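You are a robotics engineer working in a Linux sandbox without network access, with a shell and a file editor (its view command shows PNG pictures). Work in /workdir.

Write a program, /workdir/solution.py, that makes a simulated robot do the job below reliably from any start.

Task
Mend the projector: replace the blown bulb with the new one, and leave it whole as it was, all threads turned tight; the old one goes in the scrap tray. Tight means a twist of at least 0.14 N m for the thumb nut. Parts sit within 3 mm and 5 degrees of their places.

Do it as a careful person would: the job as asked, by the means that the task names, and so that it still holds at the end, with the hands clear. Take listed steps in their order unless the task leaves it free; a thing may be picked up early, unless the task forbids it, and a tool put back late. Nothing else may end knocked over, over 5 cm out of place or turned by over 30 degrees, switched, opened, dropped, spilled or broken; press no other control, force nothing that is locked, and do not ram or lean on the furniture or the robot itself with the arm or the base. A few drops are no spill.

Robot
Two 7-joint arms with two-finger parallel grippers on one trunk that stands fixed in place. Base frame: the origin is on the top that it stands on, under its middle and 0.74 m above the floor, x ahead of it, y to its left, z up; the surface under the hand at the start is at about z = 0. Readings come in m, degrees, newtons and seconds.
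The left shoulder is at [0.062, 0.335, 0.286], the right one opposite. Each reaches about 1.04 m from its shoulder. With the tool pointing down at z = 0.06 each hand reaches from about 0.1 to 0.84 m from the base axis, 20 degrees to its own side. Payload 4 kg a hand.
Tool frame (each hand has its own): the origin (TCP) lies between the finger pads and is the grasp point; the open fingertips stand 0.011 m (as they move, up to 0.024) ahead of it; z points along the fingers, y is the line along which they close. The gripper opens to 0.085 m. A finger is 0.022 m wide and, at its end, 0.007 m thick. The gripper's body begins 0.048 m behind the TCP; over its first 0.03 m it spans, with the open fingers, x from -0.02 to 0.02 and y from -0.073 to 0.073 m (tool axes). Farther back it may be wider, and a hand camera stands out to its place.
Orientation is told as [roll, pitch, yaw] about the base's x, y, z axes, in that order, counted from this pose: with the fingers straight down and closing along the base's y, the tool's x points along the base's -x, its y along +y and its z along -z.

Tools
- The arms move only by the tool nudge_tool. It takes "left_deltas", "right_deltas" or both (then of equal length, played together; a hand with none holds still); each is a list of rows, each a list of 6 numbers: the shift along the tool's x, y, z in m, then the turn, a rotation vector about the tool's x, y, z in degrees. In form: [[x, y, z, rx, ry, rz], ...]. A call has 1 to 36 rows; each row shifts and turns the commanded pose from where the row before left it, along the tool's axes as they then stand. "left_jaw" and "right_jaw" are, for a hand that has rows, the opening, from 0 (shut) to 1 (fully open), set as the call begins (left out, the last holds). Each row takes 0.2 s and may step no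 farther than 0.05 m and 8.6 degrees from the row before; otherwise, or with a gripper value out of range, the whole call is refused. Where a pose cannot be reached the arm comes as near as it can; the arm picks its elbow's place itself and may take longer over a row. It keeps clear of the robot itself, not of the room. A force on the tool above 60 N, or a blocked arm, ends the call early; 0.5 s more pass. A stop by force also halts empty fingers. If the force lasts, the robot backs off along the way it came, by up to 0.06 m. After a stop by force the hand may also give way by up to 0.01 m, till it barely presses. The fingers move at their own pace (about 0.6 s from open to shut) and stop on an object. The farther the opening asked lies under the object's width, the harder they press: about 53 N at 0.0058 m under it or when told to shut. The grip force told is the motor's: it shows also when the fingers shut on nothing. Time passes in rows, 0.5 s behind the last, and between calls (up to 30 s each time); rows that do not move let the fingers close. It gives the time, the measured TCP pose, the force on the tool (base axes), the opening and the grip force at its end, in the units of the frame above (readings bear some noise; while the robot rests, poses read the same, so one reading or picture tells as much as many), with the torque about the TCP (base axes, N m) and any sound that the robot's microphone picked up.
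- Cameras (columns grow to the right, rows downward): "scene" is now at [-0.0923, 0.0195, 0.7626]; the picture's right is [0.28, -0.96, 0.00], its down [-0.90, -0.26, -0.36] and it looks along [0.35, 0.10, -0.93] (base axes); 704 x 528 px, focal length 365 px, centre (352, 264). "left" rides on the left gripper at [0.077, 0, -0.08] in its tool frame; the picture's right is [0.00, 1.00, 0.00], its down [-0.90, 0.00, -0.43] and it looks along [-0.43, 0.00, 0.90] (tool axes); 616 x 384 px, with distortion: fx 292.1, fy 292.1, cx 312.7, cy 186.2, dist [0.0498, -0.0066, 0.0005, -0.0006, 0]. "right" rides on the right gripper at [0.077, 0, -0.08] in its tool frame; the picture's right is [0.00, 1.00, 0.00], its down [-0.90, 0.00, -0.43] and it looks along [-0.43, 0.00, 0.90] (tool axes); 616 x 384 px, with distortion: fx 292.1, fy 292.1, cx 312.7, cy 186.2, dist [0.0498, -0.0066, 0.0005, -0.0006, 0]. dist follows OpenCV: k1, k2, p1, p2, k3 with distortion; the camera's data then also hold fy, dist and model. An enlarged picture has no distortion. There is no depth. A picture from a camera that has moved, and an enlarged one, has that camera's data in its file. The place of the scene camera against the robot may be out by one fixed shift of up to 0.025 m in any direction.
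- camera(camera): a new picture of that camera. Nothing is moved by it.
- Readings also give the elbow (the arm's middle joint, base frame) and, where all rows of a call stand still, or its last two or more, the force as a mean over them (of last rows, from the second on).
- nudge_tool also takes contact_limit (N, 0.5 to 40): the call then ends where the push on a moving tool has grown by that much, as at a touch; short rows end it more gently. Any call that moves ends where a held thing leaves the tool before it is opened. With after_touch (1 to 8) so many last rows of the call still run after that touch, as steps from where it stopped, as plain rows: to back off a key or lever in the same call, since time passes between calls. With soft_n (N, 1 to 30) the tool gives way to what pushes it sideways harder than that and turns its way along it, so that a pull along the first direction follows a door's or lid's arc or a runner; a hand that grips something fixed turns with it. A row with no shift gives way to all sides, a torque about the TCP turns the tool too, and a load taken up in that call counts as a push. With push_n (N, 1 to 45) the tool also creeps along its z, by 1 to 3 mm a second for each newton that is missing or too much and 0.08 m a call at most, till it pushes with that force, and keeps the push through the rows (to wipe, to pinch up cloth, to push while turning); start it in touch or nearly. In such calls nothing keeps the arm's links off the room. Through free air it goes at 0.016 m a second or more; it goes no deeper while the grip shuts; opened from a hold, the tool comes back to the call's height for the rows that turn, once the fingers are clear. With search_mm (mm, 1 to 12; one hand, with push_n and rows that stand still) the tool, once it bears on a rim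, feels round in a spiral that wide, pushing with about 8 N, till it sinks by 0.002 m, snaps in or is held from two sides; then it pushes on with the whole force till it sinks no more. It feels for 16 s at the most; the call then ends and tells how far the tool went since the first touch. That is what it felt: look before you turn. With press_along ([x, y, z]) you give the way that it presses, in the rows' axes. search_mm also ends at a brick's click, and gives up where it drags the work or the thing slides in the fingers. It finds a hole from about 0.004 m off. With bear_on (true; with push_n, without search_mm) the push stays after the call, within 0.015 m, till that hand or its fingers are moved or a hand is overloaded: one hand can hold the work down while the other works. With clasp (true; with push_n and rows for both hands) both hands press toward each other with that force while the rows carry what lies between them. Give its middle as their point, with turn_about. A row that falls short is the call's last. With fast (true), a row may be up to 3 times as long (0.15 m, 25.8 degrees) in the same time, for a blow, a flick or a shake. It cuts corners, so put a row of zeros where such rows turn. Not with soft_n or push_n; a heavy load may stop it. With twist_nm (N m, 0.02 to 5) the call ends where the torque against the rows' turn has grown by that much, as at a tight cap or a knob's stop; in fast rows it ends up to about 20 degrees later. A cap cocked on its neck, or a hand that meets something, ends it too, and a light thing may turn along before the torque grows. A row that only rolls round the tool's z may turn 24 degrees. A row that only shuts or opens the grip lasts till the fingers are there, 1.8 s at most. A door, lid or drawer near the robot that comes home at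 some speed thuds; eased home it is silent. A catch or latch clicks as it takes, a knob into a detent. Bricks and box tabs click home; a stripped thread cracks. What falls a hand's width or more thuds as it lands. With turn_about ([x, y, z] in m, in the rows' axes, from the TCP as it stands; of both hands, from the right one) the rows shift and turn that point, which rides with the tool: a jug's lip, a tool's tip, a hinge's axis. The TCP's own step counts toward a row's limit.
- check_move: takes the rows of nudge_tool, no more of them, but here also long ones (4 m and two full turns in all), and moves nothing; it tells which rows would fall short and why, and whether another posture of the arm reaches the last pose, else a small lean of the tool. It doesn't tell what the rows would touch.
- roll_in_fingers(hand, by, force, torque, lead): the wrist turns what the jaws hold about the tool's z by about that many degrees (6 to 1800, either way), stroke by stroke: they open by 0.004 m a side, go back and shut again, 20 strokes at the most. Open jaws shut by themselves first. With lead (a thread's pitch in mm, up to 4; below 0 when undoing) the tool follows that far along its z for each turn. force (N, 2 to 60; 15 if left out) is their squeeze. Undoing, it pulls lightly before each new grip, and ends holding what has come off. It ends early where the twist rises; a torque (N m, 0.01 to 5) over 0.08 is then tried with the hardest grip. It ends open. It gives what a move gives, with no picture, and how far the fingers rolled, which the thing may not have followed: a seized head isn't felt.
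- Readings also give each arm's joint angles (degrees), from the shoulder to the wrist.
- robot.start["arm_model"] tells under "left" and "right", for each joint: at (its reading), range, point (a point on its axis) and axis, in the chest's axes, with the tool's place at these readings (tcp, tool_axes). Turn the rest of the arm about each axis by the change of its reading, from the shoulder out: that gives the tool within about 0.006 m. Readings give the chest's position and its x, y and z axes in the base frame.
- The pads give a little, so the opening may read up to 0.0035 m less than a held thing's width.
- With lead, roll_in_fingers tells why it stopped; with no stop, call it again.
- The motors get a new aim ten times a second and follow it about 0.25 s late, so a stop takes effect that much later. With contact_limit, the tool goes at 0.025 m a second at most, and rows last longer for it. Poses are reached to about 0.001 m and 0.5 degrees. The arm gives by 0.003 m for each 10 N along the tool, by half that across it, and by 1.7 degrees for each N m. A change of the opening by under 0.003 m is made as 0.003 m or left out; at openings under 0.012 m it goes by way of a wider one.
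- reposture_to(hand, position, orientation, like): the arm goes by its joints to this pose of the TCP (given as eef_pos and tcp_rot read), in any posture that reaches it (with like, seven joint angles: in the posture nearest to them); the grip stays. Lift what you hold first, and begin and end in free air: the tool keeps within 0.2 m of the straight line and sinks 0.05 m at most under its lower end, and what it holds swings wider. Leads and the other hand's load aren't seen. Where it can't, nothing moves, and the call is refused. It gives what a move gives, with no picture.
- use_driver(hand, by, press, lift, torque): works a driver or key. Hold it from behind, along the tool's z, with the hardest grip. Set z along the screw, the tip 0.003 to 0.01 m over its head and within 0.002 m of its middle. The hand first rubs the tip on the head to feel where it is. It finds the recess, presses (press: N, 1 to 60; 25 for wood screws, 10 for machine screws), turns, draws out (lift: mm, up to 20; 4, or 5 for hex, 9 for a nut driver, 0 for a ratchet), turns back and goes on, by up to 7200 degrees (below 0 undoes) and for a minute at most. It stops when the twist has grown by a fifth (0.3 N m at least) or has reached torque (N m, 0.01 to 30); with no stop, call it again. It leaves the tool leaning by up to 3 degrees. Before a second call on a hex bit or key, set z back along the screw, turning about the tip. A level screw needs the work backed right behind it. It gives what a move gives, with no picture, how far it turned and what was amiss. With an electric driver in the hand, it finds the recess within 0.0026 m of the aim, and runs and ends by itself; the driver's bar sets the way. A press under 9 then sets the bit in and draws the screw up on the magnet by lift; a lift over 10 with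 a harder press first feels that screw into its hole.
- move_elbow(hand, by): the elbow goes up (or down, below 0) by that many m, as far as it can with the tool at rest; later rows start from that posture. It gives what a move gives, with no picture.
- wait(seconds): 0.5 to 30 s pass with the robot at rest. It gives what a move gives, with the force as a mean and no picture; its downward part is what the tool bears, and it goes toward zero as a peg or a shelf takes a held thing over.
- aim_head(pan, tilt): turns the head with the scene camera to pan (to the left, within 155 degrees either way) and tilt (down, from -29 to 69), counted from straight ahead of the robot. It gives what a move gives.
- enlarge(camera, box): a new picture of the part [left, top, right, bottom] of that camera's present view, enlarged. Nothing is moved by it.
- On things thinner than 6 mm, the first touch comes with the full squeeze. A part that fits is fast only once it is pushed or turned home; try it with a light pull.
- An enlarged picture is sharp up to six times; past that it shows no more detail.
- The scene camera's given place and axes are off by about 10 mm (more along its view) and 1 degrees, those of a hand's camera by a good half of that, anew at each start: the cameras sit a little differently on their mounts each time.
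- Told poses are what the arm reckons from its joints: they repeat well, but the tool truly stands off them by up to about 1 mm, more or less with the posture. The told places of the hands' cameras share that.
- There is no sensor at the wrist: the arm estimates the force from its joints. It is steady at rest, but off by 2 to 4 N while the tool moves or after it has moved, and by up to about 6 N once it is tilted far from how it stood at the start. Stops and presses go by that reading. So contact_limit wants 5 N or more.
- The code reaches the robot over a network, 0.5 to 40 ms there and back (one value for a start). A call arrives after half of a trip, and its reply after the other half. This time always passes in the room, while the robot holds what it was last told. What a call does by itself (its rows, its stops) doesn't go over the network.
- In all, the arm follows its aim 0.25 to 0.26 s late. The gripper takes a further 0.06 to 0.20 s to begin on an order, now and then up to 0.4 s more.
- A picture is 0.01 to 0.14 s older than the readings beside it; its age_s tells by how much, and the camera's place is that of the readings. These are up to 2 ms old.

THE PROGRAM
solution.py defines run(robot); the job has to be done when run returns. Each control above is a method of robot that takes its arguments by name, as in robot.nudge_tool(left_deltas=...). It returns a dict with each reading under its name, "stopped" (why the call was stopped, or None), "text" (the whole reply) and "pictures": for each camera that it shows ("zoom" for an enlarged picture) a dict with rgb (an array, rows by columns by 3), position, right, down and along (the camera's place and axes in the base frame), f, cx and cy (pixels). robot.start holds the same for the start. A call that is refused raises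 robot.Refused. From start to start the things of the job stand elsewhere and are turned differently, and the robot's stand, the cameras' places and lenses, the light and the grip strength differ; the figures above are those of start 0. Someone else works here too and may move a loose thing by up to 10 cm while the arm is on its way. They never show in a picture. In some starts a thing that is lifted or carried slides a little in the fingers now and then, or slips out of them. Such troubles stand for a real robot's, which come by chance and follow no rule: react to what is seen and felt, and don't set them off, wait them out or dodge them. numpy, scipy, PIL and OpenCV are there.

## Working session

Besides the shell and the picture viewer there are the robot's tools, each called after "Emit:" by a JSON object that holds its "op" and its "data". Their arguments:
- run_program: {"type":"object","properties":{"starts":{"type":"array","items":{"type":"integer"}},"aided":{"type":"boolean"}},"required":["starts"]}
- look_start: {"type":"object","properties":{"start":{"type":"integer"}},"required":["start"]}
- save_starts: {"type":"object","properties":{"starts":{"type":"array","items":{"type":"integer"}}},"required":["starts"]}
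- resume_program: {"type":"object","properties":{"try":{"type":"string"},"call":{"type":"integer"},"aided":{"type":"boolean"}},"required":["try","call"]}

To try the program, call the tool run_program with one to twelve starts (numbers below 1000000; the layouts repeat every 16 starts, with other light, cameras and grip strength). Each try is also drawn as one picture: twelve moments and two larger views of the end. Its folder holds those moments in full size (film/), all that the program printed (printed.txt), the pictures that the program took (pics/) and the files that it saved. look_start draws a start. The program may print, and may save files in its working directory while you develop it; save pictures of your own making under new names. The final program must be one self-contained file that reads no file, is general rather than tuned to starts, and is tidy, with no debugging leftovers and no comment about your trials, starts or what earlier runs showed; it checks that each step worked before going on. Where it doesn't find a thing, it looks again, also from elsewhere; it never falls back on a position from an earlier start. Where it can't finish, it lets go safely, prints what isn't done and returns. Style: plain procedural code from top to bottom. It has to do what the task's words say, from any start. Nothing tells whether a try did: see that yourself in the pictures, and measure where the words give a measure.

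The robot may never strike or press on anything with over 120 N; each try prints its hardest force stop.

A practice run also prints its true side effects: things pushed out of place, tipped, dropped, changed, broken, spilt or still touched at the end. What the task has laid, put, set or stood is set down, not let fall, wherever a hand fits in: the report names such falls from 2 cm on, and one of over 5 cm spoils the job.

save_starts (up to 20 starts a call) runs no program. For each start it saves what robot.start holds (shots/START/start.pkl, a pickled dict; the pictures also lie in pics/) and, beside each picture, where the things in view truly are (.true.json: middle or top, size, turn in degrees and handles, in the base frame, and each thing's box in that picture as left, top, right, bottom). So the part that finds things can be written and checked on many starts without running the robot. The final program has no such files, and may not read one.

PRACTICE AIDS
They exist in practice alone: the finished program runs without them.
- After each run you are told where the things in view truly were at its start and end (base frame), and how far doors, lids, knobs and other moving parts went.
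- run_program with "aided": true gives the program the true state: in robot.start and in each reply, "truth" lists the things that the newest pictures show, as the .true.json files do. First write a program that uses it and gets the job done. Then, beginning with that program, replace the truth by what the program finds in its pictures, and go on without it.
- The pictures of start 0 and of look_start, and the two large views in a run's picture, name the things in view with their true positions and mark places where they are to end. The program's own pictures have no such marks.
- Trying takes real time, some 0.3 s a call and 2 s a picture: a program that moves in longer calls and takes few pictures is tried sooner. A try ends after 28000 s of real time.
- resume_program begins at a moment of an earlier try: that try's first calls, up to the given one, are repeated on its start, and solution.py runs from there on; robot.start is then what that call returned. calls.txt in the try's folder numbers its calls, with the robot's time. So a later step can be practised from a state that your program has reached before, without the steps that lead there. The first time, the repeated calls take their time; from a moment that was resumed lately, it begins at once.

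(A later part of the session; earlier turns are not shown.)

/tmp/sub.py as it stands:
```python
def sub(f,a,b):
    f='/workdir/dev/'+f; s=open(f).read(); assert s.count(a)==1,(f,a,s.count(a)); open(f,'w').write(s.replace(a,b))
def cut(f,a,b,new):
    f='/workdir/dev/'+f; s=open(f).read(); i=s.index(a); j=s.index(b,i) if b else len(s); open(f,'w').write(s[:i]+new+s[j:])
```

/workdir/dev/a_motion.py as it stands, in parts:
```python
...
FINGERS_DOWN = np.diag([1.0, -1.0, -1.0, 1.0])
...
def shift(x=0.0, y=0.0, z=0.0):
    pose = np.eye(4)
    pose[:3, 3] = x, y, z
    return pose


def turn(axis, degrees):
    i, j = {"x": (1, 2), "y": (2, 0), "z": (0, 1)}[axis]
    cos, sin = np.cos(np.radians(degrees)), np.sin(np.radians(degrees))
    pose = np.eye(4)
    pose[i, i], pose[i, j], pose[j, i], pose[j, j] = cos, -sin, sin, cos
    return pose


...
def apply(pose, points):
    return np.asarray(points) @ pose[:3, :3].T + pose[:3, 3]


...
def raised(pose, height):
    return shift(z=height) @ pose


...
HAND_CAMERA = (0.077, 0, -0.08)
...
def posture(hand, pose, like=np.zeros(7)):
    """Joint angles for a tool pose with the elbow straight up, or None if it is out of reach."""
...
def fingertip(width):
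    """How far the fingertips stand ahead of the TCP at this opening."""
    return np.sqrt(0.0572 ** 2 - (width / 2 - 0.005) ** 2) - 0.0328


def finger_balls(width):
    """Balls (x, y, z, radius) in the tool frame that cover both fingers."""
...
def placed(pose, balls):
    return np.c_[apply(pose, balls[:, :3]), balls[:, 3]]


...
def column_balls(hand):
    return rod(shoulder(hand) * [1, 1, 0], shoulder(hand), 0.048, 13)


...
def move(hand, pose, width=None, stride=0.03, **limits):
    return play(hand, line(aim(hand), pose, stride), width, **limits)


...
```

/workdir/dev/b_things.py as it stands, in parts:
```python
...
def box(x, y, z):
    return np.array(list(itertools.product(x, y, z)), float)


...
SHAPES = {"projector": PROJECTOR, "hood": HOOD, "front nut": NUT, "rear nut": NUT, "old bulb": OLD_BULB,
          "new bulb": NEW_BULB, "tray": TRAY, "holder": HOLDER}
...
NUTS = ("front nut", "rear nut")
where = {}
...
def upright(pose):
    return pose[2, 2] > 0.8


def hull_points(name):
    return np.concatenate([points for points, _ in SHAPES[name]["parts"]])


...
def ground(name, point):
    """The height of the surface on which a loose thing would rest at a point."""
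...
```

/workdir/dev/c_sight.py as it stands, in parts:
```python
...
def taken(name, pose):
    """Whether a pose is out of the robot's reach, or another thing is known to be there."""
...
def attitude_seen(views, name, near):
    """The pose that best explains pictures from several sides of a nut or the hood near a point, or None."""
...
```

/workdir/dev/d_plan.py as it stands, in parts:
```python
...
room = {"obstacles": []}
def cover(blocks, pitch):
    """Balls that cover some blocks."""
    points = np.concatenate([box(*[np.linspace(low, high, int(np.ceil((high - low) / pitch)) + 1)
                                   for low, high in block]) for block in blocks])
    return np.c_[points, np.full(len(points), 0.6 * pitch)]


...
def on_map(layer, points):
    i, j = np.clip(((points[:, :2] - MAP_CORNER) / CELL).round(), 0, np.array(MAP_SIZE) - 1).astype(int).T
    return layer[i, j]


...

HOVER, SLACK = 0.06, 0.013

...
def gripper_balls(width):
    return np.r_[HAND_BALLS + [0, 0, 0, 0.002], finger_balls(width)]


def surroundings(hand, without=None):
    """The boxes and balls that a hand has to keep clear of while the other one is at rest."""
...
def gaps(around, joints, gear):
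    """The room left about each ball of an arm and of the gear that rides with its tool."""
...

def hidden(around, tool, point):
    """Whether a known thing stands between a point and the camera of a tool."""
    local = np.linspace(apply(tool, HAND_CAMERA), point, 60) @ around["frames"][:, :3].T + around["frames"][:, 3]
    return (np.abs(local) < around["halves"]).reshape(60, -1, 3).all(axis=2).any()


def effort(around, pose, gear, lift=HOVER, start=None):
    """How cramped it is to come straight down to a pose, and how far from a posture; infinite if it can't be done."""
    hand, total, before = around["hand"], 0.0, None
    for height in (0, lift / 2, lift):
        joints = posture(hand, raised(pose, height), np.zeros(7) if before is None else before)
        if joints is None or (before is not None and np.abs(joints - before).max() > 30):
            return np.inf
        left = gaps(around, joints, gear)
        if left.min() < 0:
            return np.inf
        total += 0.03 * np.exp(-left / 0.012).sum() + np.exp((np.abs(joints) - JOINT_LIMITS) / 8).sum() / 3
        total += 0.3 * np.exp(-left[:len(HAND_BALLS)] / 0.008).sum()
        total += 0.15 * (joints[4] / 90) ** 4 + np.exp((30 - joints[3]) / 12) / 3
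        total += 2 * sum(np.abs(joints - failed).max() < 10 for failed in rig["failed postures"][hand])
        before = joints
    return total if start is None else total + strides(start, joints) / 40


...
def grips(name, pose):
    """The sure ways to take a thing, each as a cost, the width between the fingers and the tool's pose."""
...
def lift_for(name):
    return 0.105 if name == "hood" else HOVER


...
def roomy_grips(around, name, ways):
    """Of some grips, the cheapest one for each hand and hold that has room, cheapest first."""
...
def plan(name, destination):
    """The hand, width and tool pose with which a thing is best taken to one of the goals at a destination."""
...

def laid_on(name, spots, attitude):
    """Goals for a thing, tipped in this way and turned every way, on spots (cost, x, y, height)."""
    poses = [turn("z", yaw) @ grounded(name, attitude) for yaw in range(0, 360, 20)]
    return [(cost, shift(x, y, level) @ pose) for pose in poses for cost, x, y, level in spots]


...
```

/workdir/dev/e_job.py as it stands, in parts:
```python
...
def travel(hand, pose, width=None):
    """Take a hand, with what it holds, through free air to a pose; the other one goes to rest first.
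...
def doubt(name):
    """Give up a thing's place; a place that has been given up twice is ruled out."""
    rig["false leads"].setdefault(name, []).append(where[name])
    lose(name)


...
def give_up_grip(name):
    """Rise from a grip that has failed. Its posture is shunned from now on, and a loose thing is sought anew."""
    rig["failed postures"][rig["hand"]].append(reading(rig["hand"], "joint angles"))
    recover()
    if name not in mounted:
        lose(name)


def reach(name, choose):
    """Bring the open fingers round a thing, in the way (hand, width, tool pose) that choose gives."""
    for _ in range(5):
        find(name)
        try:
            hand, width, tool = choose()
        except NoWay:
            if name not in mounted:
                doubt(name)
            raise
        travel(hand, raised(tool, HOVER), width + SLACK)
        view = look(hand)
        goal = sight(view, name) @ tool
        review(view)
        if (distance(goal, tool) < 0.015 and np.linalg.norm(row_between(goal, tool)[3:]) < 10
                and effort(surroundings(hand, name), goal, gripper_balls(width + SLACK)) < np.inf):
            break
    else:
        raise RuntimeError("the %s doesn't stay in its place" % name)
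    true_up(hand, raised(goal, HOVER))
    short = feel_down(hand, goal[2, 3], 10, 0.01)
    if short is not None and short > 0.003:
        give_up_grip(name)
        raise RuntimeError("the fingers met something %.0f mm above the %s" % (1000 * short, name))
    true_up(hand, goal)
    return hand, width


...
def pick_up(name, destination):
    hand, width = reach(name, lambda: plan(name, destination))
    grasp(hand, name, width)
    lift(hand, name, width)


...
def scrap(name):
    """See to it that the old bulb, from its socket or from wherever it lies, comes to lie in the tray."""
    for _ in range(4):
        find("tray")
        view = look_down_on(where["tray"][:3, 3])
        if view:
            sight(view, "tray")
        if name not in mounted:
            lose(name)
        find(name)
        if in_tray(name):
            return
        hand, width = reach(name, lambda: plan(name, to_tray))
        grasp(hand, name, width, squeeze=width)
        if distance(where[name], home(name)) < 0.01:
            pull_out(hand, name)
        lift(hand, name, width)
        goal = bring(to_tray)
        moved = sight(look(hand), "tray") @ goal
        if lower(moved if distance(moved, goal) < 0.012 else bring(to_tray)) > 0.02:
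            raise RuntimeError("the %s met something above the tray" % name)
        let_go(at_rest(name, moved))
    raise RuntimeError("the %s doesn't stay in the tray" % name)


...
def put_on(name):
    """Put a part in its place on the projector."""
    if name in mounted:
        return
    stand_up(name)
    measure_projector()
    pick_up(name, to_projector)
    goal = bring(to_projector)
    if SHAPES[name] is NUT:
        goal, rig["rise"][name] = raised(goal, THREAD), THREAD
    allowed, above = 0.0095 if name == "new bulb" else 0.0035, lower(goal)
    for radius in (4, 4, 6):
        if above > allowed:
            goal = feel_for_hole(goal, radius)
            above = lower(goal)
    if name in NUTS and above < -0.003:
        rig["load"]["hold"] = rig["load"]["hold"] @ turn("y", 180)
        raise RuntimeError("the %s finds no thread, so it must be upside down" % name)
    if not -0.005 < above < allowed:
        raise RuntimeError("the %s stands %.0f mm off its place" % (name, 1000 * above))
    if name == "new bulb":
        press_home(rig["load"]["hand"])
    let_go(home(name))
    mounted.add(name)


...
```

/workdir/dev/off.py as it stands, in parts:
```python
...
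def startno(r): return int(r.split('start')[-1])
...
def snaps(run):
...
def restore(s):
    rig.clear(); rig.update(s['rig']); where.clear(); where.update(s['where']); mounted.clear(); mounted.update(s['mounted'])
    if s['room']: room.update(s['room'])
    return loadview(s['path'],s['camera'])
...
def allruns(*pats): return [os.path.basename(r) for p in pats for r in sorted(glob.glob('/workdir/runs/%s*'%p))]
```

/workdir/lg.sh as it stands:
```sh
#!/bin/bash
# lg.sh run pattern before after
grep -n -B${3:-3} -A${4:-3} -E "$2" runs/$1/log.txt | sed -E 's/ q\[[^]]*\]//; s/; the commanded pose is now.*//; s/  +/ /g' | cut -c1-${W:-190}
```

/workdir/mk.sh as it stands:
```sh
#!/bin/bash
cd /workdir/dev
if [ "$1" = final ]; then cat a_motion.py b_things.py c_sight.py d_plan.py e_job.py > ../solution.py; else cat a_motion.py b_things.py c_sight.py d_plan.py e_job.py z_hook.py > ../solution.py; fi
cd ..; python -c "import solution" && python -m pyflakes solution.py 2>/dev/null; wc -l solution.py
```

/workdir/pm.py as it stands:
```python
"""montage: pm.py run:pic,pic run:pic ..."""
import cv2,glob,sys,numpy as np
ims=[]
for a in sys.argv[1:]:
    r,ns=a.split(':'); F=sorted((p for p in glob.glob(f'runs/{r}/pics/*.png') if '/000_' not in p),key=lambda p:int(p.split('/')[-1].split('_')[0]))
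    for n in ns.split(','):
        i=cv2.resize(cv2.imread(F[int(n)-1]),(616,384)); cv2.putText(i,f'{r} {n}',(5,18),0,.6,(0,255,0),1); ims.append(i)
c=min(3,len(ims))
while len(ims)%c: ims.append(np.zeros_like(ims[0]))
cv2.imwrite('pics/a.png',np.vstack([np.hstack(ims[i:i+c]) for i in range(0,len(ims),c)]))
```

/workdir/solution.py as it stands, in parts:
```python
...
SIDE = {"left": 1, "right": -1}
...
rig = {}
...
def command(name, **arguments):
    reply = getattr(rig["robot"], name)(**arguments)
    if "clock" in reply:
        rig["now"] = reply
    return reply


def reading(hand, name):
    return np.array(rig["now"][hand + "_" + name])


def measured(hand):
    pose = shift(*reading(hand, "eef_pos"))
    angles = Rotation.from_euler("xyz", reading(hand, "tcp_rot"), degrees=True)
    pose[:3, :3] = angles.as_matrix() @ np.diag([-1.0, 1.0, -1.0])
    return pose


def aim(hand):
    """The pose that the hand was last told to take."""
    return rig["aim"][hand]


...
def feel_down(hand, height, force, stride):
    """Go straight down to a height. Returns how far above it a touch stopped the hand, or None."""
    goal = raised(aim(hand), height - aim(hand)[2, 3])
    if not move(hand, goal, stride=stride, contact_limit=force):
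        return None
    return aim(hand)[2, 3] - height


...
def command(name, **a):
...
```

```bash
cd /workdir && cat > dev/z_probe.py <<'E'


def run(robot):
    rig.update({"robot": robot, "now": robot.start, "hand": "right", "load": None, "cast": {}, "camera error": {c: np.zeros(6) for c in ("left", "right", "scene")}})
    rig["aim"] = {hand: measured(hand) for hand in SIDE}
    h = "right"
    def show(tag):
        r = robot.camera(camera=h); robot.enlarge(camera=h, box=[235, 240, 389, 336])
        for t in r.get('truth') or []:
            if 'nut' in t['name'] and 'centre' in t: print(tag, t['centre'], t.get('tilt'), 'tool', measured(h)[:3, 3].round(4), reading(h, 'wrist_force'))
    show('before')
    p = aim(h)
    feel_down(h, 0.1716, 6, 0.002); show('touch')
    for k in range(2):
        r = command("nudge_tool", right_deltas=[[0.0] * 6], push_n=8, search_mm=4, press_along=[0, 0, 1.0])
        rig["aim"][h] = measured(h); print(r['clock'], r['stopped'], [l for l in r['text'].split('\n') if 'first touch' in l]); show('searched')
E
./mk.sh final; cat dev/z_probe.py >> solution.py
```

```text
1885 solution.py
```

Emit:
{"op": "resume_program", "data": {"try": "runs/022_start106", "call": 652, "aided": true}}

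```text
start 106: the program ran to its end; ended at 1449 s after 11 calls; force stops 0; side effects: proj nut is still touched; picture: runs/023_start106/film.png
truly, at the start (base frame, m): lamp hood middle [0.2, 0.135, 0.113], turned 90.0 degrees; new bulb middle [0.071, 0.206, 0.013], turned -44.0 degrees; thumb nut middle [0.22, 0.09, 0.155], turned 90.0 degrees; thumb nut middle [0.18, 0.18, 0.155], turned 90.0 degrees; proj scrap top [0.125, -0.179, 0.004], turned 117.0 degrees; slide projector middle [0.2, 0.086, 0.08], turned 90.0 degrees
truly, at the end (base frame, m): lamp hood middle [0.201, 0.135, 0.113], turned 90.0 degrees; thumb nut middle [0.22, 0.09, 0.155], turned -66.0 degrees; thumb nut middle [0.18, 0.18, 0.161], turned 29.0 degrees; blown bulb middle [0.14, -0.174, 0.017], turned 113.0 degrees; proj scrap top [0.125, -0.179, 0.004], turned 117.0 degrees; slide projector middle [0.2, 0.086, 0.08], turned 90.0 degrees; bulb holder middle [0.21, 0.345, 0.009], turned 90.0 degrees; scrap tray middle [0.125, -0.179, 0.014], turned 117.0 degrees; leaflet middle [-0.192, -0.004, 0.133], turned 89.0 degrees
before [0.22, 0.09, 0.155] 0 tool [0.1805 0.1804 0.1942] [-0.1 -0.9  1.1]
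before [0.178, 0.181, 0.179] 0 tool [0.1805 0.1804 0.1942] [-0.1 -0.9  1.1]
touch [0.22, 0.09, 0.155] 0 tool [0.1806 0.1806 0.1821] [ 0.2 -2.6  1.2]
touch [0.178, 0.181, 0.167] 0 tool [0.1806 0.1806 0.1821] [ 0.2 -2.6  1.2]
1431.4 stopped in row 1 (right hand): it sank and bears again, or is held from two sides; the commanded pose is now the measured one ['the right tool went since the first touch: [0.0016, -0.0011, -0.0051]']
searched [0.22, 0.09, 0.155] 0 tool [0.1822 0.1795 0.1768] [-0.2 -0.3  1.7]
searched [0.18, 0.18, 0.161] 0 tool [0.1822 0.1795 0.1768] [-0.2 -0.3  1.7]
1448.5 None ['the right tool went since the first touch: [-0.0005, 0.0, -0.0022]']
searched [0.22, 0.09, 0.155] 0 tool [0.1813 0.1796 0.1746] [-2.3  0.3  6.5]
searched [0.18, 0.18, 0.161] 0 tool [0.1813 0.1796 0.1746] [-2.3  0.3  6.5]
```

```bash
cd /workdir && ls runs/023_start106/pics | grep png | head -20; python - <<'E'
import cv2,glob,numpy as np
F=sorted(glob.glob('/workdir/runs/023_start106/pics/*.png')); F=[f for f in F if '/000_' not in f]
I=[cv2.resize(cv2.imread(f),(616,384)) for f in F]
cv2.imwrite('/workdir/pics/a.png',np.vstack([np.hstack([I[0],I[1]]),np.hstack([I[3],I[5]])]))
E
```

```text
710_right.png
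711_zoom.png
713_right.png
714_zoom.png
716_right.png
717_zoom.png
720_right.png
721_zoom.png
```

View /workdir/pics/a.png

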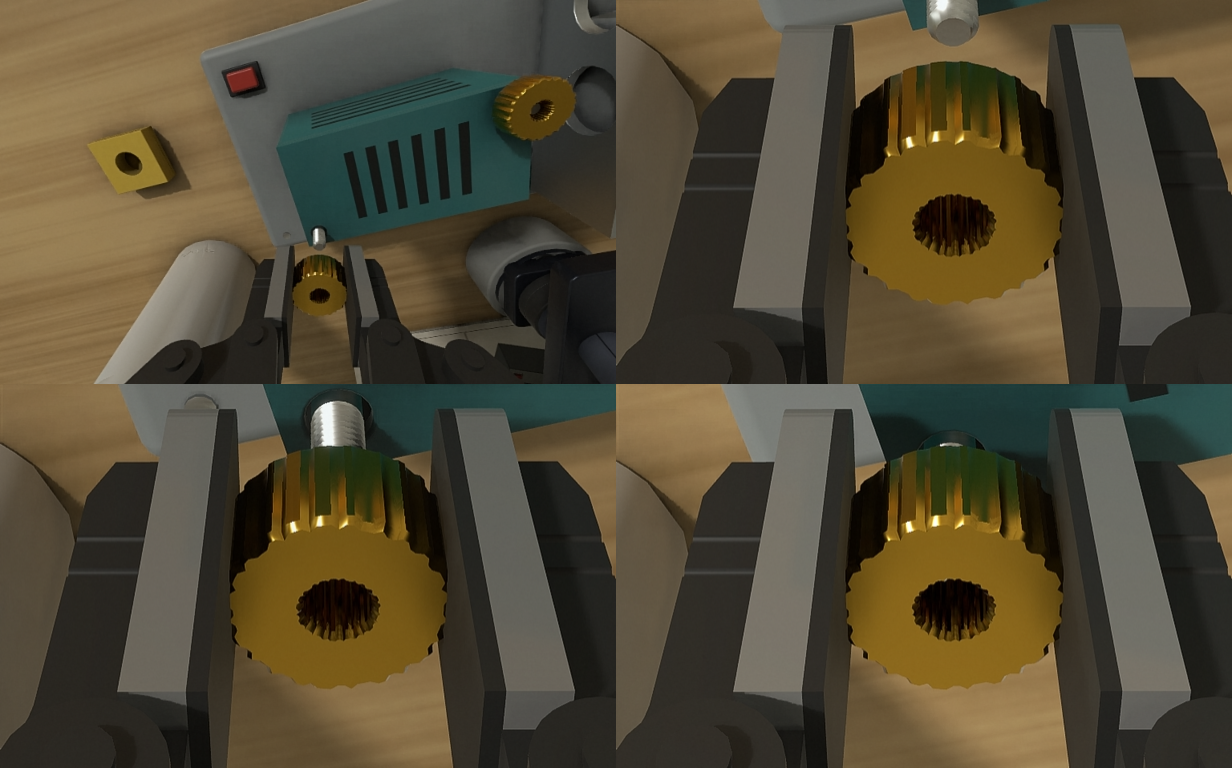

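```bash
cd /workdir && W=150 ./lg.sh 022_start102 "held thing left" 6 0; W=150 ./lg.sh 022_start102 "nut sticks" 9 0 | grep -v "travel\|pic "; W=150 ./lg.sh 022_start104 "closed to 16.5" 5 14 | grep -v "travel\|pic "; grep -n "seek front\|sight front\|LOWER front" runs/022_start102/log.txt
```

```text
192- 333.5 take_nut_off>wind_back>spin l [129.2, 9.4, 179.7] [-0.2, 0.0, 32.3] F[0, -1, -1] M-0.27 w30.9 g0 
193- 334.2 take_nut_off>wind_back>true_up l [129.0, 9.4, 179.9] [-0.2, 0.0, 32.3] F[0, -1, -2] M-0.23 w30.9 g0 
194- 335.3 take_nut_off>grasp>set_jaws l [129.0, 9.3, 179.9] [-0.2, 0.0, 32.3] F[0, -1, -2] M-0.23 w21.1 g45 
195- 339.2 take_nut_off>spin l [129.7, 9.4, 180.4] [0.0, 0.1, -127.6] F[0, 1, 0] M-0.24 w21.1 g45 
196- 339.9 take_nut_off>comes_off l [129.8, 10.0, 182.6] [0.0, 0.1, -127.7] F[0, 2, -1] M-0.16 w21.1 g45 
197- 340.6 take_nut_off>comes_off l [129.8, 9.4, 180.3] [0.0, 0.1, -127.7] F[1, 1, 1] M-0.17 w21.1 g44 
198: 342.1 take_nut_off>lift l [129.4, 8.8, 206.6] [0.1, 0.1, -127.7] F[0, -1, 0] M-0.25 w0.0 g36 STOP stopped in row 6 (left hand): the held thing le
199:!!! TROUBLE the left hand stopped: stopped in row 6 (left hand): the held thing left the tool
219- sight front nut moved [ 0. 1. 2.3 1.8 0. -0. ] like 0.87
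220- 401.4 take_nut_off>clear_away>pick_up>reach>true_up l [122.6, 3.3, 237.5] [0.0, -30.0, 38.7] F[1, 0, 0] M-0.14 w34.7 g0 
221- 404.4 take_nut_off>clear_away>pick_up>reach>feel_down l [122.2, 3.1, 177.5] [-0.1, -29.9, 38.8] F[0, -1, -1] M-0.14 w34.7 g0 
222- 406.0 take_nut_off>clear_away>pick_up>grasp>set_jaws l [122.2, 3.6, 177.5] [0.0, -30.0, 38.7] F[0, 0, -2] M-0.17 w22.1 g27 
223- 407.1 take_nut_off>clear_away>pick_up>lift l [122.4, 3.6, 177.2] [0.1, -30.0, 38.7] F[-2, 0, 0] M-0.23 w22.1 g27 STOP stopped in row 3 (left hand
224- 407.8 take_nut_off>clear_away>pick_up>lift l [122.4, 3.6, 177.2] [0.0, -30.0, 38.7] F[-2, 1, 0] M-0.20 w22.1 g26 
225- 408.9 take_nut_off>clear_away>pick_up>lift>let_go>set_jaws l [122.6, 1.8, 177.5] [0.0, -30.0, 38.7] F[-1, 0, 0] M-0.28 w34.7 g0 
226- 410.2 take_nut_off>clear_away>pick_up>lift>let_go l [122.2, 2.8, 238.3] [0.0, -29.9, 38.8] F[1, -2, -1] M-0.15 w34.7 g0 
227:!!! TROUBLE the front nut sticks
--
234- sight front nut moved [ 0. -0. -0.4 -2. 0. 0. ] like 0.87
235- 435.0 take_nut_off>clear_away>pick_up>reach>true_up l [122.8, 3.3, 237.6] [0.1, -30.1, 40.5] F[1, -1, -1] M-0.14 w34.7 g0 
236- 437.9 take_nut_off>clear_away>pick_up>reach>feel_down l [123.1, 3.1, 177.4] [0.2, -30.2, 40.5] F[2, 0, 0] M-0.11 w34.7 g0 
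237- 439.9 take_nut_off>clear_away>pick_up>grasp>set_jaws l [122.8, 3.6, 177.5] [0.2, -30.1, 40.6] F[-1, 4, 0] M-0.23 w22.1 g26 
238- 441.0 take_nut_off>clear_away>pick_up>lift l [123.4, 2.8, 179.6] [-0.1, -30.0, 40.7] F[0, -3, 3] M-0.20 w21.1 g24 STOP stopped in row 3 (left han
239- 441.8 take_nut_off>clear_away>pick_up>lift l [123.4, 2.7, 179.6] [0.0, -30.2, 40.7] F[-1, -1, 8] M-0.18 w21.1 g24 
240- 443.1 take_nut_off>clear_away>pick_up>lift>let_go>set_jaws l [123.6, 2.6, 179.7] [0.1, -30.0, 40.6] F[1, -2, 0] M-0.15 w35.4 g0 
241- 444.4 take_nut_off>clear_away>pick_up>lift>let_go l [122.9, 2.7, 235.8] [0.0, -29.9, 40.6] F[0, -2, -2] M-0.23 w35.4 g0 
242:!!! TROUBLE the front nut sticks
424- 750.2 screw_on>put_on>pick_up>reach>true_up r [361.3, 99.1, 85.9] [-0.1, -0.1, 149.8] F[-1, 0, 0] M-0.05 w35.2 g0 
425- 753.1 screw_on>put_on>pick_up>reach>feel_down r [361.5, 99.4, 26.1] [0.0, -0.1, 149.8] F[-1, -1, 0] M0.09 w35.2 g0 
426- 754.3 screw_on>put_on>pick_up>grasp>set_jaws r [361.5, 99.4, 26.0] [-0.1, -0.1, 149.8] F[-1, -1, 0] M0.09 w16.5 g0 
427- 755.8 screw_on>put_on>pick_up>grasp>give_up_grip>recover r [361.6, 99.4, 26.1] [-0.1, -0.1, 149.8] F[-1, -1, 0] M0.07 w16.5 g0 
428- 761.1 screw_on>put_on>pick_up>grasp>give_up_grip>recover r [361.2, 99.4, 146.2] [-0.1, -0.1, 149.8] F[-1, -1, 0] M0.08 w16.5 g0 
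429:!!! TROUBLE the fingers closed to 16.5 mm on the front nut
430- 762.7 recover r [361.2, 99.4, 146.2] [-0.1, -0.1, 149.8] F[-1, -1, 0] M0.10 w16.5 g0 
431- 764.8 recover r [361.0, 100.1, 186.3] [-0.1, -0.1, 149.8] F[-1, -1, -2] M0.03 w16.5 g0 
434- seek front nut right [0.403 0.022 0.008]
159:      sight front nut moved [0. 0. 0. 0. 0. 0.] like 0.71
205:      seek front nut left [0.128 0.008 0.159]
210:      sight front nut moved [ 0.   1.3 -8.1 13.6 -0.  -0. ] like 0.86
214:      sight front nut moved [ 0.   1.4 -1.4  6.7  0.  -0. ] like 0.84
219:      sight front nut moved [ 0.   1.   2.3  1.8  0.  -0. ] like 0.87
234:      sight front nut moved [ 0.  -0.  -0.4 -2.   0.   0. ] like 0.87
249:      sight front nut moved [ 0.   6.   6.2  5.2  0.  -0. ] like 0.87
260:      LOWER front nut -0.3
264:      sight front nut moved [-5.3  6.7  0.   0.   0.   0. ] like 0.93
497:      sight front nut moved [1.1 2.3 0.  0.  0.  0. ] like 0.94
507:      LOWER front nut 0.0
515:      sight front nut moved [0. 0. 0. 0. 0. 0.] like 0.65
```

```bash
cd /workdir && sed -n 200,250p runs/022_start102/log.txt | grep "pic \|seek" | tr -s ' ' | cut -c1-110
```

```text
 pic 43 camera left take_nut_off>clear_away>find>viewpoints>look
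 pic 44 enlarge left take_nut_off>clear_away>find>seek>look_closer
 seek front nut left [0.128 0.008 0.159]
 pic 45 camera left take_nut_off>clear_away>pick_up>reach>look
 pic 46 camera left take_nut_off>clear_away>pick_up>reach>look
 pic 47 camera left take_nut_off>clear_away>pick_up>reach>look
 pic 48 camera left take_nut_off>clear_away>pick_up>reach>look
 pic 49 camera left take_nut_off>clear_away>pick_up>reach>look
```

```bash
cd /workdir && python pm.py 022_start102:44,47,48,49
```

```text
(no output)
```

View /workdir/pics/a.png

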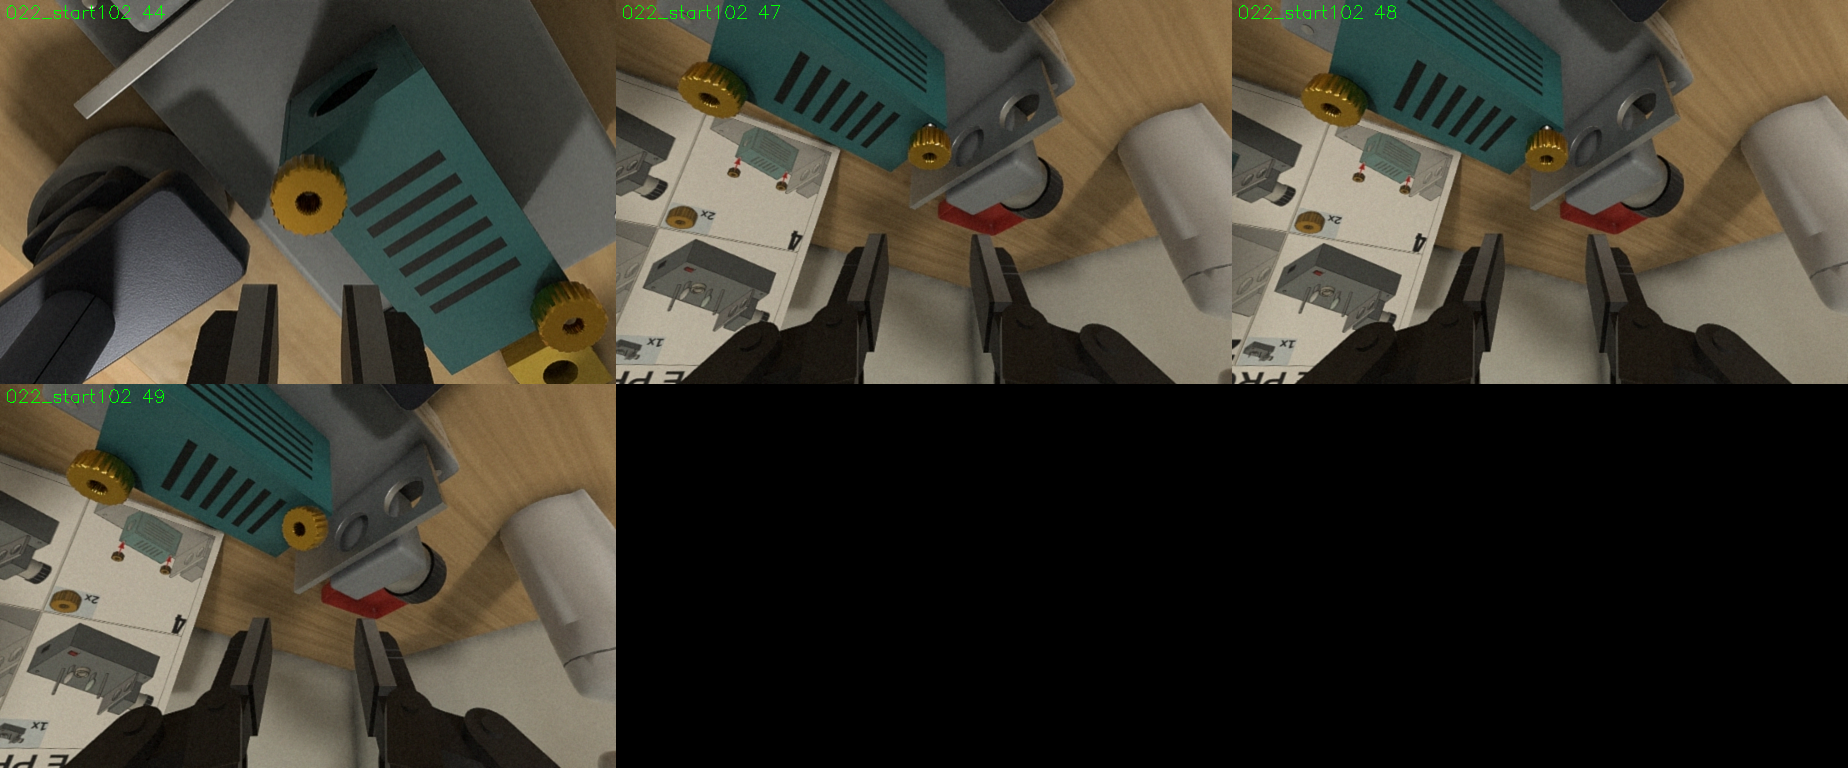

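```bash
cd /workdir && python - <<'E'
exec(open('/tmp/sub.py').read())
cut('d_plan.py','def hidden','def effort(','''def hidden(around, tool, point):
    """Whether a known thing stands between the camera of a tool and what lies about a point."""
    ray = np.linspace(apply(tool, HAND_CAMERA), point, 60)[:-7]
    local = ray @ around["frames"][:, :3].T + around["frames"][:, 3]
    return (np.abs(local) < around["halves"]).reshape(len(ray), -1, 3).all(axis=2).any()


''')
sub('d_plan.py','HOVER, SLACK = 0.06, 0.013','HOVER, SLACK, SHUT = 0.06, 0.013, 0.002')
sub('d_plan.py','''def laid_on(''','''def pushing_poses(name, way):
    """Tool poses with the shut fingertips low behind a thing that is to be pushed along a level direction."""
    pose = where[name]
    behind = pose[:3, 3] + way * (((apply(pose, box(*SHAPES[name]["blocks"][0])) - pose[:3, 3]) @ way).min() - 0.016)
    behind[2] = apply(pose, hull_points(name))[:, 2].min() + 0.003
    for heading, lean, roll in itertools.product(range(0, 360, 30), (0, 25, -25, 50, -50), (0, 20, -20, 40, -40)):
        tool = turn("z", heading) @ turn("x", roll) @ turn("y", lean) @ FINGERS_DOWN
        balls = placed(tool, finger_balls(SHUT))
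        tips = apply(tool, [0, 0, fingertip(SHUT) - 0.003])
        yield (abs(lean) + abs(roll)) / 100, shift(*behind - [*tips[:2], (balls[:, 2] - balls[:, 3]).min()]) @ tool


def plan_push(name):
    """The hand, its first pose and the shift by which a thing is best pushed to where it can be taken."""
    around, pose, gear = {hand: surroundings(hand, name) for hand in SIDE}, where[name], gripper_balls(SHUT)
    bound, best = np.inf, None
    for heading in range(0, 360, 30):
        way = turn("z", heading)[:3, 0]
        starts = sorted(((cost + effort(whole, tool, gear), whole["hand"], tool) for whole in map(surroundings, SIDE)
                         for cost, tool in pushing_poses(name, way)), key=lambda start: start[0])
        for length in (0.03, 0.06, 0.1) if starts[0][0] < bound else ():
            moved = shift(*length * way) @ pose
            if (ground(name, moved[:3, 3]) != ground(name, pose[:3, 3])
                    or on_map(room["free"], moved[None, :3, 3])[0] < 0.02):
                break
            taking = (roomy_grips(around, name, grips(name, moved)) + [(np.inf,)])[0][0]
            for cost, hand, tool in starts[:40]:
                cost += taking + 10 * length
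                if cost < bound:
                    cost += max(effort(around[hand], shift(*part * way) @ tool, gear)
                                for part in np.arange(length + 0.005, 0, -0.015))
                if cost < bound:
                    bound, best = cost, (hand, tool, shift(*(length + 0.005) * way))
    return best


def laid_on(''')
sub('e_job.py','''        try:
            hand, width, tool = choose()
        except NoWay:
            if name not in mounted:
                doubt(name)
            raise
''','''        hand, width, tool = choose()
''')
sub('e_job.py','''def reach(name, choose):''','''def push_clear(name):
    """Push a cornered thing into the open with the shut fingertips."""
    push = plan_push(name)
    if push is None:
        return doubt(name)
    hand, start, stroke = push
    travel(hand, raised(start, HOVER), SHUT)
    if feel_down(hand, start[2, 3], 10, 0.01) is None:
        move(hand, stroke @ aim(hand), stride=0.004, contact_limit=12)
        where[name] = stroke @ where[name]
    give_up_grip(name)


def way_to_take(name, destination):
    """The plan for taking a thing. Where there is none, a loose thing is pushed clear for the next try."""
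    try:
        return plan(name, destination)
    except NoWay:
        if name not in mounted:
            push_clear(name)
        raise


def reach(name, choose):''')
sub('e_job.py','reach(name, lambda: plan(name, destination))','reach(name, lambda: way_to_take(name, destination))')
sub('e_job.py','reach(name, lambda: plan(name, to_tray))','reach(name, lambda: way_to_take(name, to_tray))')
sub('e_job.py','''    for radius in (4, 4, 6):
        if above > allowed:
''','''    for radius, doubtful in ((4, 0.0008 if name in NUTS else allowed), (4, allowed), (6, allowed)):
        if above > doubtful:
''')
E
cat > dev/t47.py <<'E'
for f in ('a_motion','b_things','c_sight','d_plan','e_job','off'): exec(open('/workdir/dev/'+f+'.py').read())
def show(tag,name):
    t=time.time()
    try: r=plan(name,to_table); print(tag,name,where[name][:3,3],'GRIP',r[0],r[1],'%.0fs'%(time.time()-t)); return
    except NoWay: pass
    t1=time.time(); r=plan_push(name)
    print(tag,name,where[name][:3,3],'PUSH',r and (r[0],r[1][:3,3],r[1][:3,2].round(2),r[2][:3,3]),'%.0fs + %.0fs'%(t1-t,time.time()-t1))
def after_examine(run,name,k=0):
    S=snaps(run); idx=[i for i,s in enumerate(S) if s['stack'].endswith('examine>look_closer') and list(s['where'])[-1]==name and (i+1==len(S) or 'examine' not in S[i+1]['stack'])]
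    i=idx[k]; z=[]
    while 'examine' in S[i]['stack']:
        if S[i]['stack'].endswith('closer'): z.append(S[i])
        i-=1
    V=[restore(s) for s in z]; rig['false leads']={}; p=attitude_seen(V,name,where[name][:3,3])
    if p is not None: where[name]=p
    print('   tilt %.0f'%np.degrees(np.arccos(where[name][2,2])),p is not None); show(run,name)
if __name__=='__main__':
  for a in sys.argv[1:]:
    run,name,k=a.split(':'); after_examine(run,name,int(k))
E
(python dev/t47.py "022_start105:hood:0" "022_start106:rear nut:0" "021_start80:hood:0" > /tmp/o1 2>&1 & python dev/t47.py "021_start85:hood:2" "021_start86:hood:0" "021_start83:hood:0" "021_start90:front nut:0" > /tmp/o2 2>&1; wait); cat /tmp/o1 /tmp/o2
```

```text
   tilt 0 True
022_start105 hood [0.0178 0.0905 0.0361] PUSH None 2s + 2s
   tilt 90 True
022_start106 rear nut [0.0957 0.2912 0.011 ] PUSH None 6s + 2s
   tilt 90 True
021_start80 hood [0.4249 0.2267 0.0295] PUSH ('left', array([0.5034, 0.2404, 0.0289]), array([ 0.  , -0.64, -0.77]), array([-0.065,  0.   ,  0.   ])) 3s + 3s
   tilt 89 True
021_start85 hood [-0.0657 -0.2637  0.026 ] PUSH None 2s + 2s
   tilt 88 True
021_start86 hood [0.5574 0.04   0.0287] PUSH None 4s + 3s
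   tilt 179 True
021_start83 hood [0.2666 0.5953 0.0357] PUSH None 3s + 2s
   tilt 90 True
021_start90 front nut [0.2395 0.0518 0.089 ] GRIP left 0.015 7s
```

```bash
cd /workdir && cat > dev/t48.py <<'E'
exec(open('/workdir/dev/t47.py').read().split("if __name__")[0])
def show(tag,name):
    around, pose, gear = {hand: surroundings(hand, name) for hand in SIDE}, where[name], gripper_balls(SHUT)
    print(tag,pose[:3,3],{k:v[:2,3].round(2).tolist() for k,v in where.items()})
    for heading in range(0,360,30):
        way = turn("z", heading)[:3, 0]; st=[]
        for whole in map(surroundings,SIDE):
            b=(-9,None)
            for cost,tool in pushing_poses(name,way):
                g=[gaps(whole,j,gear) if j is not None else np.array([-1]) for j in (posture(whole['hand'],raised(tool,h)) for h in (0,0.06))]
                g=min(g,key=np.min)
                if g.min()>b[0]: b=(g.min(),int(g.argmin()))
            st.append('%.0f(%s)'%(b[0]*1e3,b[1]))
        print('  ',heading,st,[('%.1f'%(roomy_grips(around, name, grips(name, shift(*l*way)@pose)) + [(np.inf,)])[0][0],'%.2f'%on_map(room['free'],(shift(*l*way)@pose)[None,:3,3])[0]) for l in (0.03,.06,.1)])
for a in sys.argv[1:]:
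    run,name,k=a.split(':'); after_examine(run,name,int(k))
E
(python dev/t48.py "022_start105:hood:0"  > /tmp/o1 2>&1 & python dev/t48.py "022_start106:rear nut:0" > /tmp/o2 2>&1; wait); cat /tmp/o1 /tmp/o2; python pm.py 022_start105:79,80,82,84
```

```text
   tilt 0 True
022_start105 [0.0178 0.0905 0.0361] {'projector': [0.2, 0.19], 'tray': [0.27, -0.17], 'holder': [0.21, 0.4], 'front nut': [0.36, 0.16], 'rear nut': [0.36, 0.25], 'old bulb': [0.28, -0.16], 'new bulb': [0.2, 0.19], 'hood': [0.02, 0.09]}
   0 ['-26(6)', '-17(0)'] [('inf', '0.01'), ('inf', '0.02'), ('inf', '0.05')]
   30 ['-28(9)', '-17(4)'] [('inf', '0.03'), ('0.7', '0.04'), ('0.8', '0.07')]
   60 ['-31(25)', '-16(5)'] [('1.2', '0.04'), ('0.4', '0.06'), ('0.7', '0.09')]
   90 ['-26(7)', '-11(25)'] [('inf', '0.05'), ('0.8', '0.08'), ('1.5', '0.08')]
   120 ['-11(24)', '-11(25)'] [('inf', '0.05'), ('1.4', '0.05'), ('1.5', '0.03')]
   150 ['-13(6)', '-11(25)'] [('2.0', '0.04'), ('1.7', '0.03'), ('inf', '0.00')]
   180 ['-19(42)', '-7(11)'] [('inf', '0.02'), ('inf', '0.01'), ('inf', '0.00')]
   210 ['-15(43)', '-5(34)'] [('inf', '0.01'), ('inf', '0.00'), ('inf', '0.00')]
   240 ['-11(30)', '4(12)'] [('inf', '0.00'), ('inf', '0.00'), ('inf', '0.00')]
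   270 ['-11(27)', '-3(31)'] [('inf', '0.00'), ('inf', '0.00'), ('inf', '0.00')]
   300 ['-10(31)', '2(43)'] [('inf', '0.00'), ('inf', '0.00'), ('inf', '0.00')]
   330 ['-16(0)', '-10(31)'] [('inf', '0.01'), ('inf', '0.00'), ('inf', '0.02')]
   tilt 90 True
022_start106 [0.0957 0.2912 0.011 ] {'projector': [0.2, 0.14], 'tray': [0.12, -0.18], 'holder': [0.21, 0.35], 'old bulb': [0.14, -0.17], 'new bulb': [0.2, 0.14], 'hood': [0.2, 0.14], 'front nut': [0.22, 0.09], 'rear nut': [0.1, 0.29]}
   0 ['-16(13)', '-16(13)'] [('inf', '0.04'), ('inf', '0.06'), ('1.8', '0.09')]
   30 ['-3(12)', '-3(12)'] [('inf', '0.01'), ('1.7', '0.03'), ('inf', '0.06')]
   60 ['-2(41)', '-0(41)'] [('inf', '0.00'), ('1.5', '0.01'), ('0.8', '0.06')]
   90 ['-0(18)', '2(40)'] [('inf', '0.00'), ('inf', '0.00'), ('3.0', '0.03')]
   120 ['3(14)', '-1(42)'] [('inf', '0.00'), ('inf', '0.00'), ('inf', '0.00')]
   150 ['3(14)', '3(12)'] [('inf', '0.00'), ('inf', '0.00'), ('inf', '0.00')]
   180 ['3(12)', '3(12)'] [('inf', '0.00'), ('inf', '0.00'), ('inf', '0.02')]
   210 ['3(15)', '3(12)'] [('inf', '0.01'), ('inf', '0.02'), ('2.0', '0.05')]
   240 ['-4(12)', '-6(15)'] [('inf', '0.02'), ('2.4', '0.05'), ('1.0', '0.08')]
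   270 ['-18(14)', '-20(13)'] [('inf', '0.04'), ('inf', '0.06'), ('2.2', '0.10')]
   300 ['-29(14)', '-29(13)'] [('inf', '0.04'), ('inf', '0.07'), ('inf', '0.11')]
   330 ['-24(15)', '-24(15)'] [('inf', '0.04'), ('inf', '0.07'), ('inf', '0.11')]
```

View /workdir/pics/a.png

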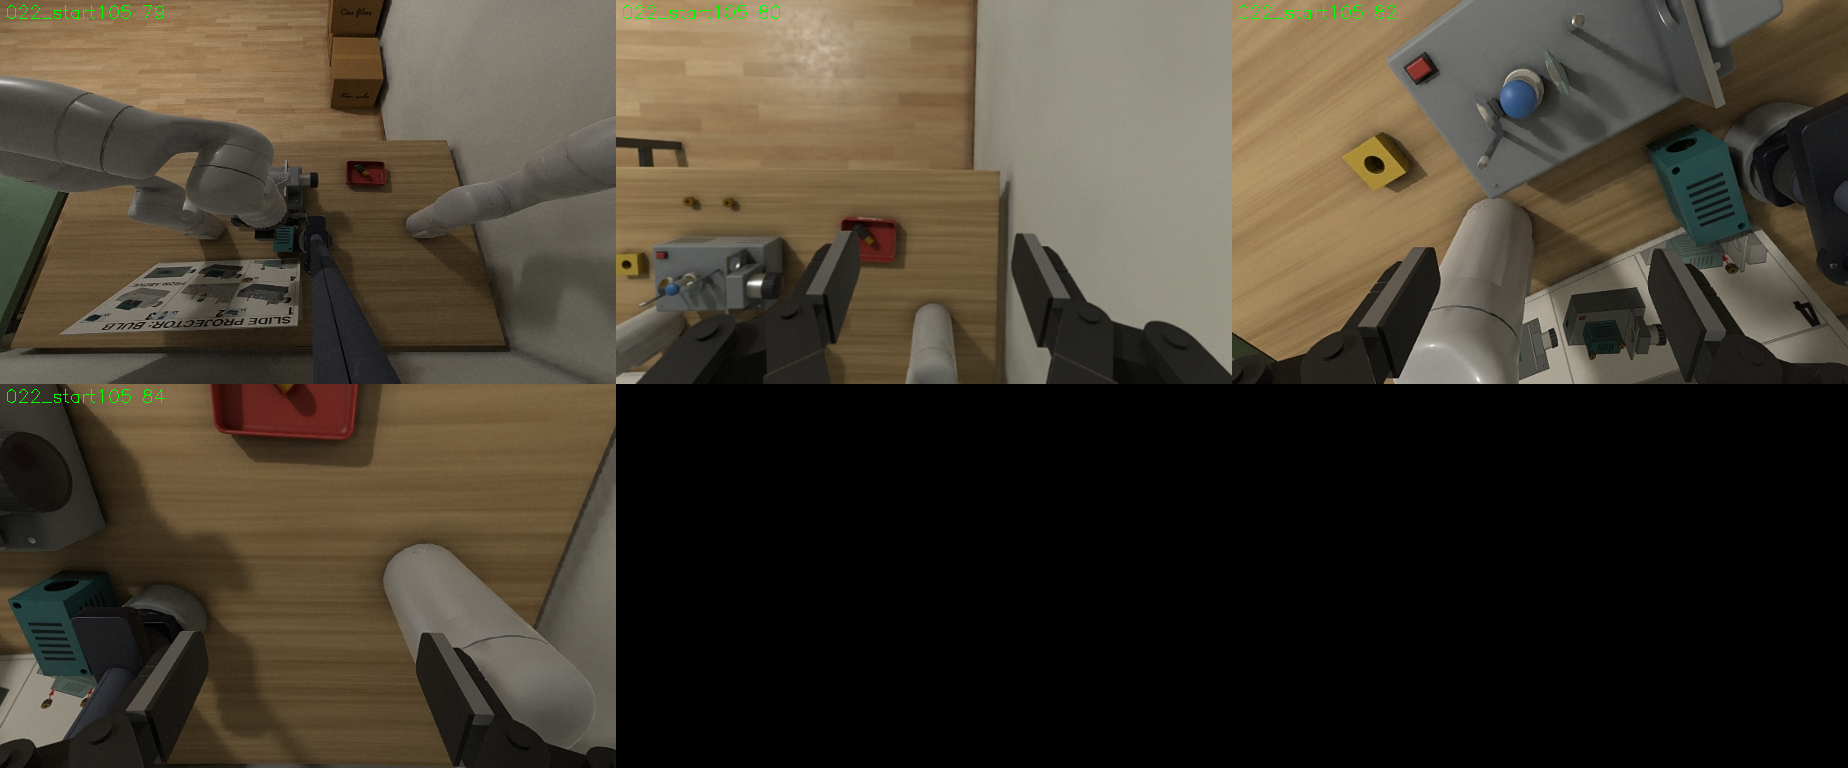

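```bash
cd /workdir && cat > dev/t49.py <<'E'
for f in ('a_motion','b_things','c_sight','d_plan','e_job','off'): exec(open('/workdir/dev/'+f+'.py').read())
def collides(name,pose):
    B=placed(pose,cover(SHAPES[name]['blocks'],0.01))[:,:3]; B=B[B[:,2]<0.07]
    O=np.concatenate([placed(p,cover(SHAPES[n]['blocks'],0.01)) for n,p in where.items() if n!=name]+[column_balls(h) for h in SIDE]+[np.array([[0,0,z,.05] for z in (0,.02,.04)])])
    return (cdist(B,O[:,:3])-O[:,3]).min()<0.0 or min(on_map(l,pose[None,:3,3])[0] for h,l in room['obstacles'])<0.01+SHAPES[name]['half'][1]
def anygrip(name,pose):
    around={h:surroundings(h,name) for h in SIDE}
    for k,ways in enumerate((grips,corner_grips)):
        for cost,width,tool in ways(name,pose):
            g=gripper_balls(width+SLACK)
            if any(effort(around[h],tool,g,lift_for(name))<np.inf for h in SIDE): return k
    return 2
def risk(name,n=24):
    p0=where[name]; rng=np.random.default_rng(1); R=[]
    for a in np.linspace(0,360,n,endpoint=False):
        p=shift(*(rng.uniform(.06,.1)*turn('z',a)[:3,0]))@p0
        if name!='hood' and not upright(p0): p=shift(*p[:3,3])@turn('z',rng.uniform(0,360))@shift(*-p[:3,3])@p
        if collides(name,p): continue
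        where[name]=p; k=anygrip(name,p)
        if k==2 and plan_push(name) is None: k=3
        R.append(k); where[name]=p0
    return '%s %s %s'%(name[:5],(p0[:2,3]*100).round().astype(int).tolist(),np.bincount(R,minlength=4).tolist())
if __name__=='__main__':
  for run in allruns('022')[int(sys.argv[1])::2]:
    S=snaps(run); out=[]
    s=next(s for s in S if s['stack'].startswith('stand_up')); restore(s)
    if 'new bulb' in where: out.append(risk('new bulb'))
    s=next(s for s in S if s['stack'].startswith('put_on')); restore(s)
    for name in ('new bulb','hood')+NUTS: out.append(risk(name))
    print(run[9:],startno(run)%16,' | '.join(out),flush=True)
E
(timeout 570 python dev/t49.py 0 > /tmp/o1 2>&1 & timeout 570 python dev/t49.py 1 > /tmp/o2 2>&1; wait); cat /tmp/o1 /tmp/o2
```

```text
100 4 new b [0, -14] [16, 0, 0, 2] | new b [36, 4] [23, 0, 0, 0] | hood [45, 28] [24, 0, 0, 0] | front [33, 16] [22, 1, 0, 0] | rear  [30, -5] [13, 4, 0, 0]
102 6 new b [27, -11] [10, 3, 2, 1] | new b [27, -32] [23, 0, 0, 0] | hood [48, 19] [13, 0, 6, 1] | front [29, 13] [8, 8, 2, 0] | rear  [27, -20] [18, 4, 1, 0]
104 8 new b [32, 8] [15, 0, 0, 0] | new b [36, 22] [20, 0, 0, 0] | hood [33, -35] [22, 0, 0, 0] | front [36, 10] [17, 1, 1, 0] | rear  [33, -2] [17, 3, 2, 0]
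106 10 new b [7, 21] [10, 1, 0, 0] | new b [36, 34] [24, 0, 0, 0] | hood [33, 52] [24, 0, 0, 0] | front [36, 1] [18, 2, 0, 0] | rear  [36, 19] [20, 0, 0, 0]
108 12 new b [12, -18] [9, 1, 0, 0] | new b [36, -44] [23, 0, 0, 0] | hood [36, -29] [18, 0, 0, 0] | front [33, -17] [12, 5, 0, 1] | rear  [24, -23] [14, 2, 0, 0]
110 14 new b [28, 32] [21, 0, 0, 0] | new b [33, 28] [23, 0, 0, 0] | hood [6, -17] [14, 0, 2, 2] | front [29, -5] [16, 3, 3, 1] | rear  [30, 19] [15, 1, 0, 0]
101 5 new b [22, 41] [19, 0, 0, 0] | new b [30, 31] [24, 0, 0, 0] | hood [3, -17] [15, 0, 0, 4] | front [30, 10] [14, 1, 1, 0] | rear  [30, 19] [14, 1, 0, 0]
103 7 new b [10, 15] [13, 1, 0, 1] | new b [33, 16] [22, 0, 0, 0] | hood [3, 16] [13, 0, 4, 2] | front [36, -5] [17, 2, 0, 0] | rear  [36, 7] [18, 0, 0, 0]
105 9 new b [29, 32] [13, 0, 0, 0] | new b [33, -2] [20, 1, 0, 0] | hood [3, 16] [0, 0, 0, 10] | front [36, 16] [15, 2, 0, 0] | rear  [36, 25] [17, 0, 0, 0]
107 11 new b [2, 18] [11, 2, 0, 1] | new b [30, 31] [24, 0, 0, 0] | hood [24, -17] [14, 0, 0, 0] | front [30, -8] [15, 4, 0, 0] | rear  [30, 13] [18, 1, 0, 0]
109 13 new b [29, 49] [23, 0, 0, 0] | new b [33, -5] [23, 0, 0, 0] | hood [33, -32] [21, 0, 0, 0] | front [36, 16] [15, 2, 0, 0] | rear  [36, 25] [17, 0, 0, 0]
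111 15 new b [22, -22] [11, 1, 0, 0] | new b [39, 22] [19, 0, 0, 0] | hood [45, 37] [23, 0, 0, 0] | front [30, 1] [7, 6, 0, 1] | rear  [33, 13] [10, 7, 1, 0]
```

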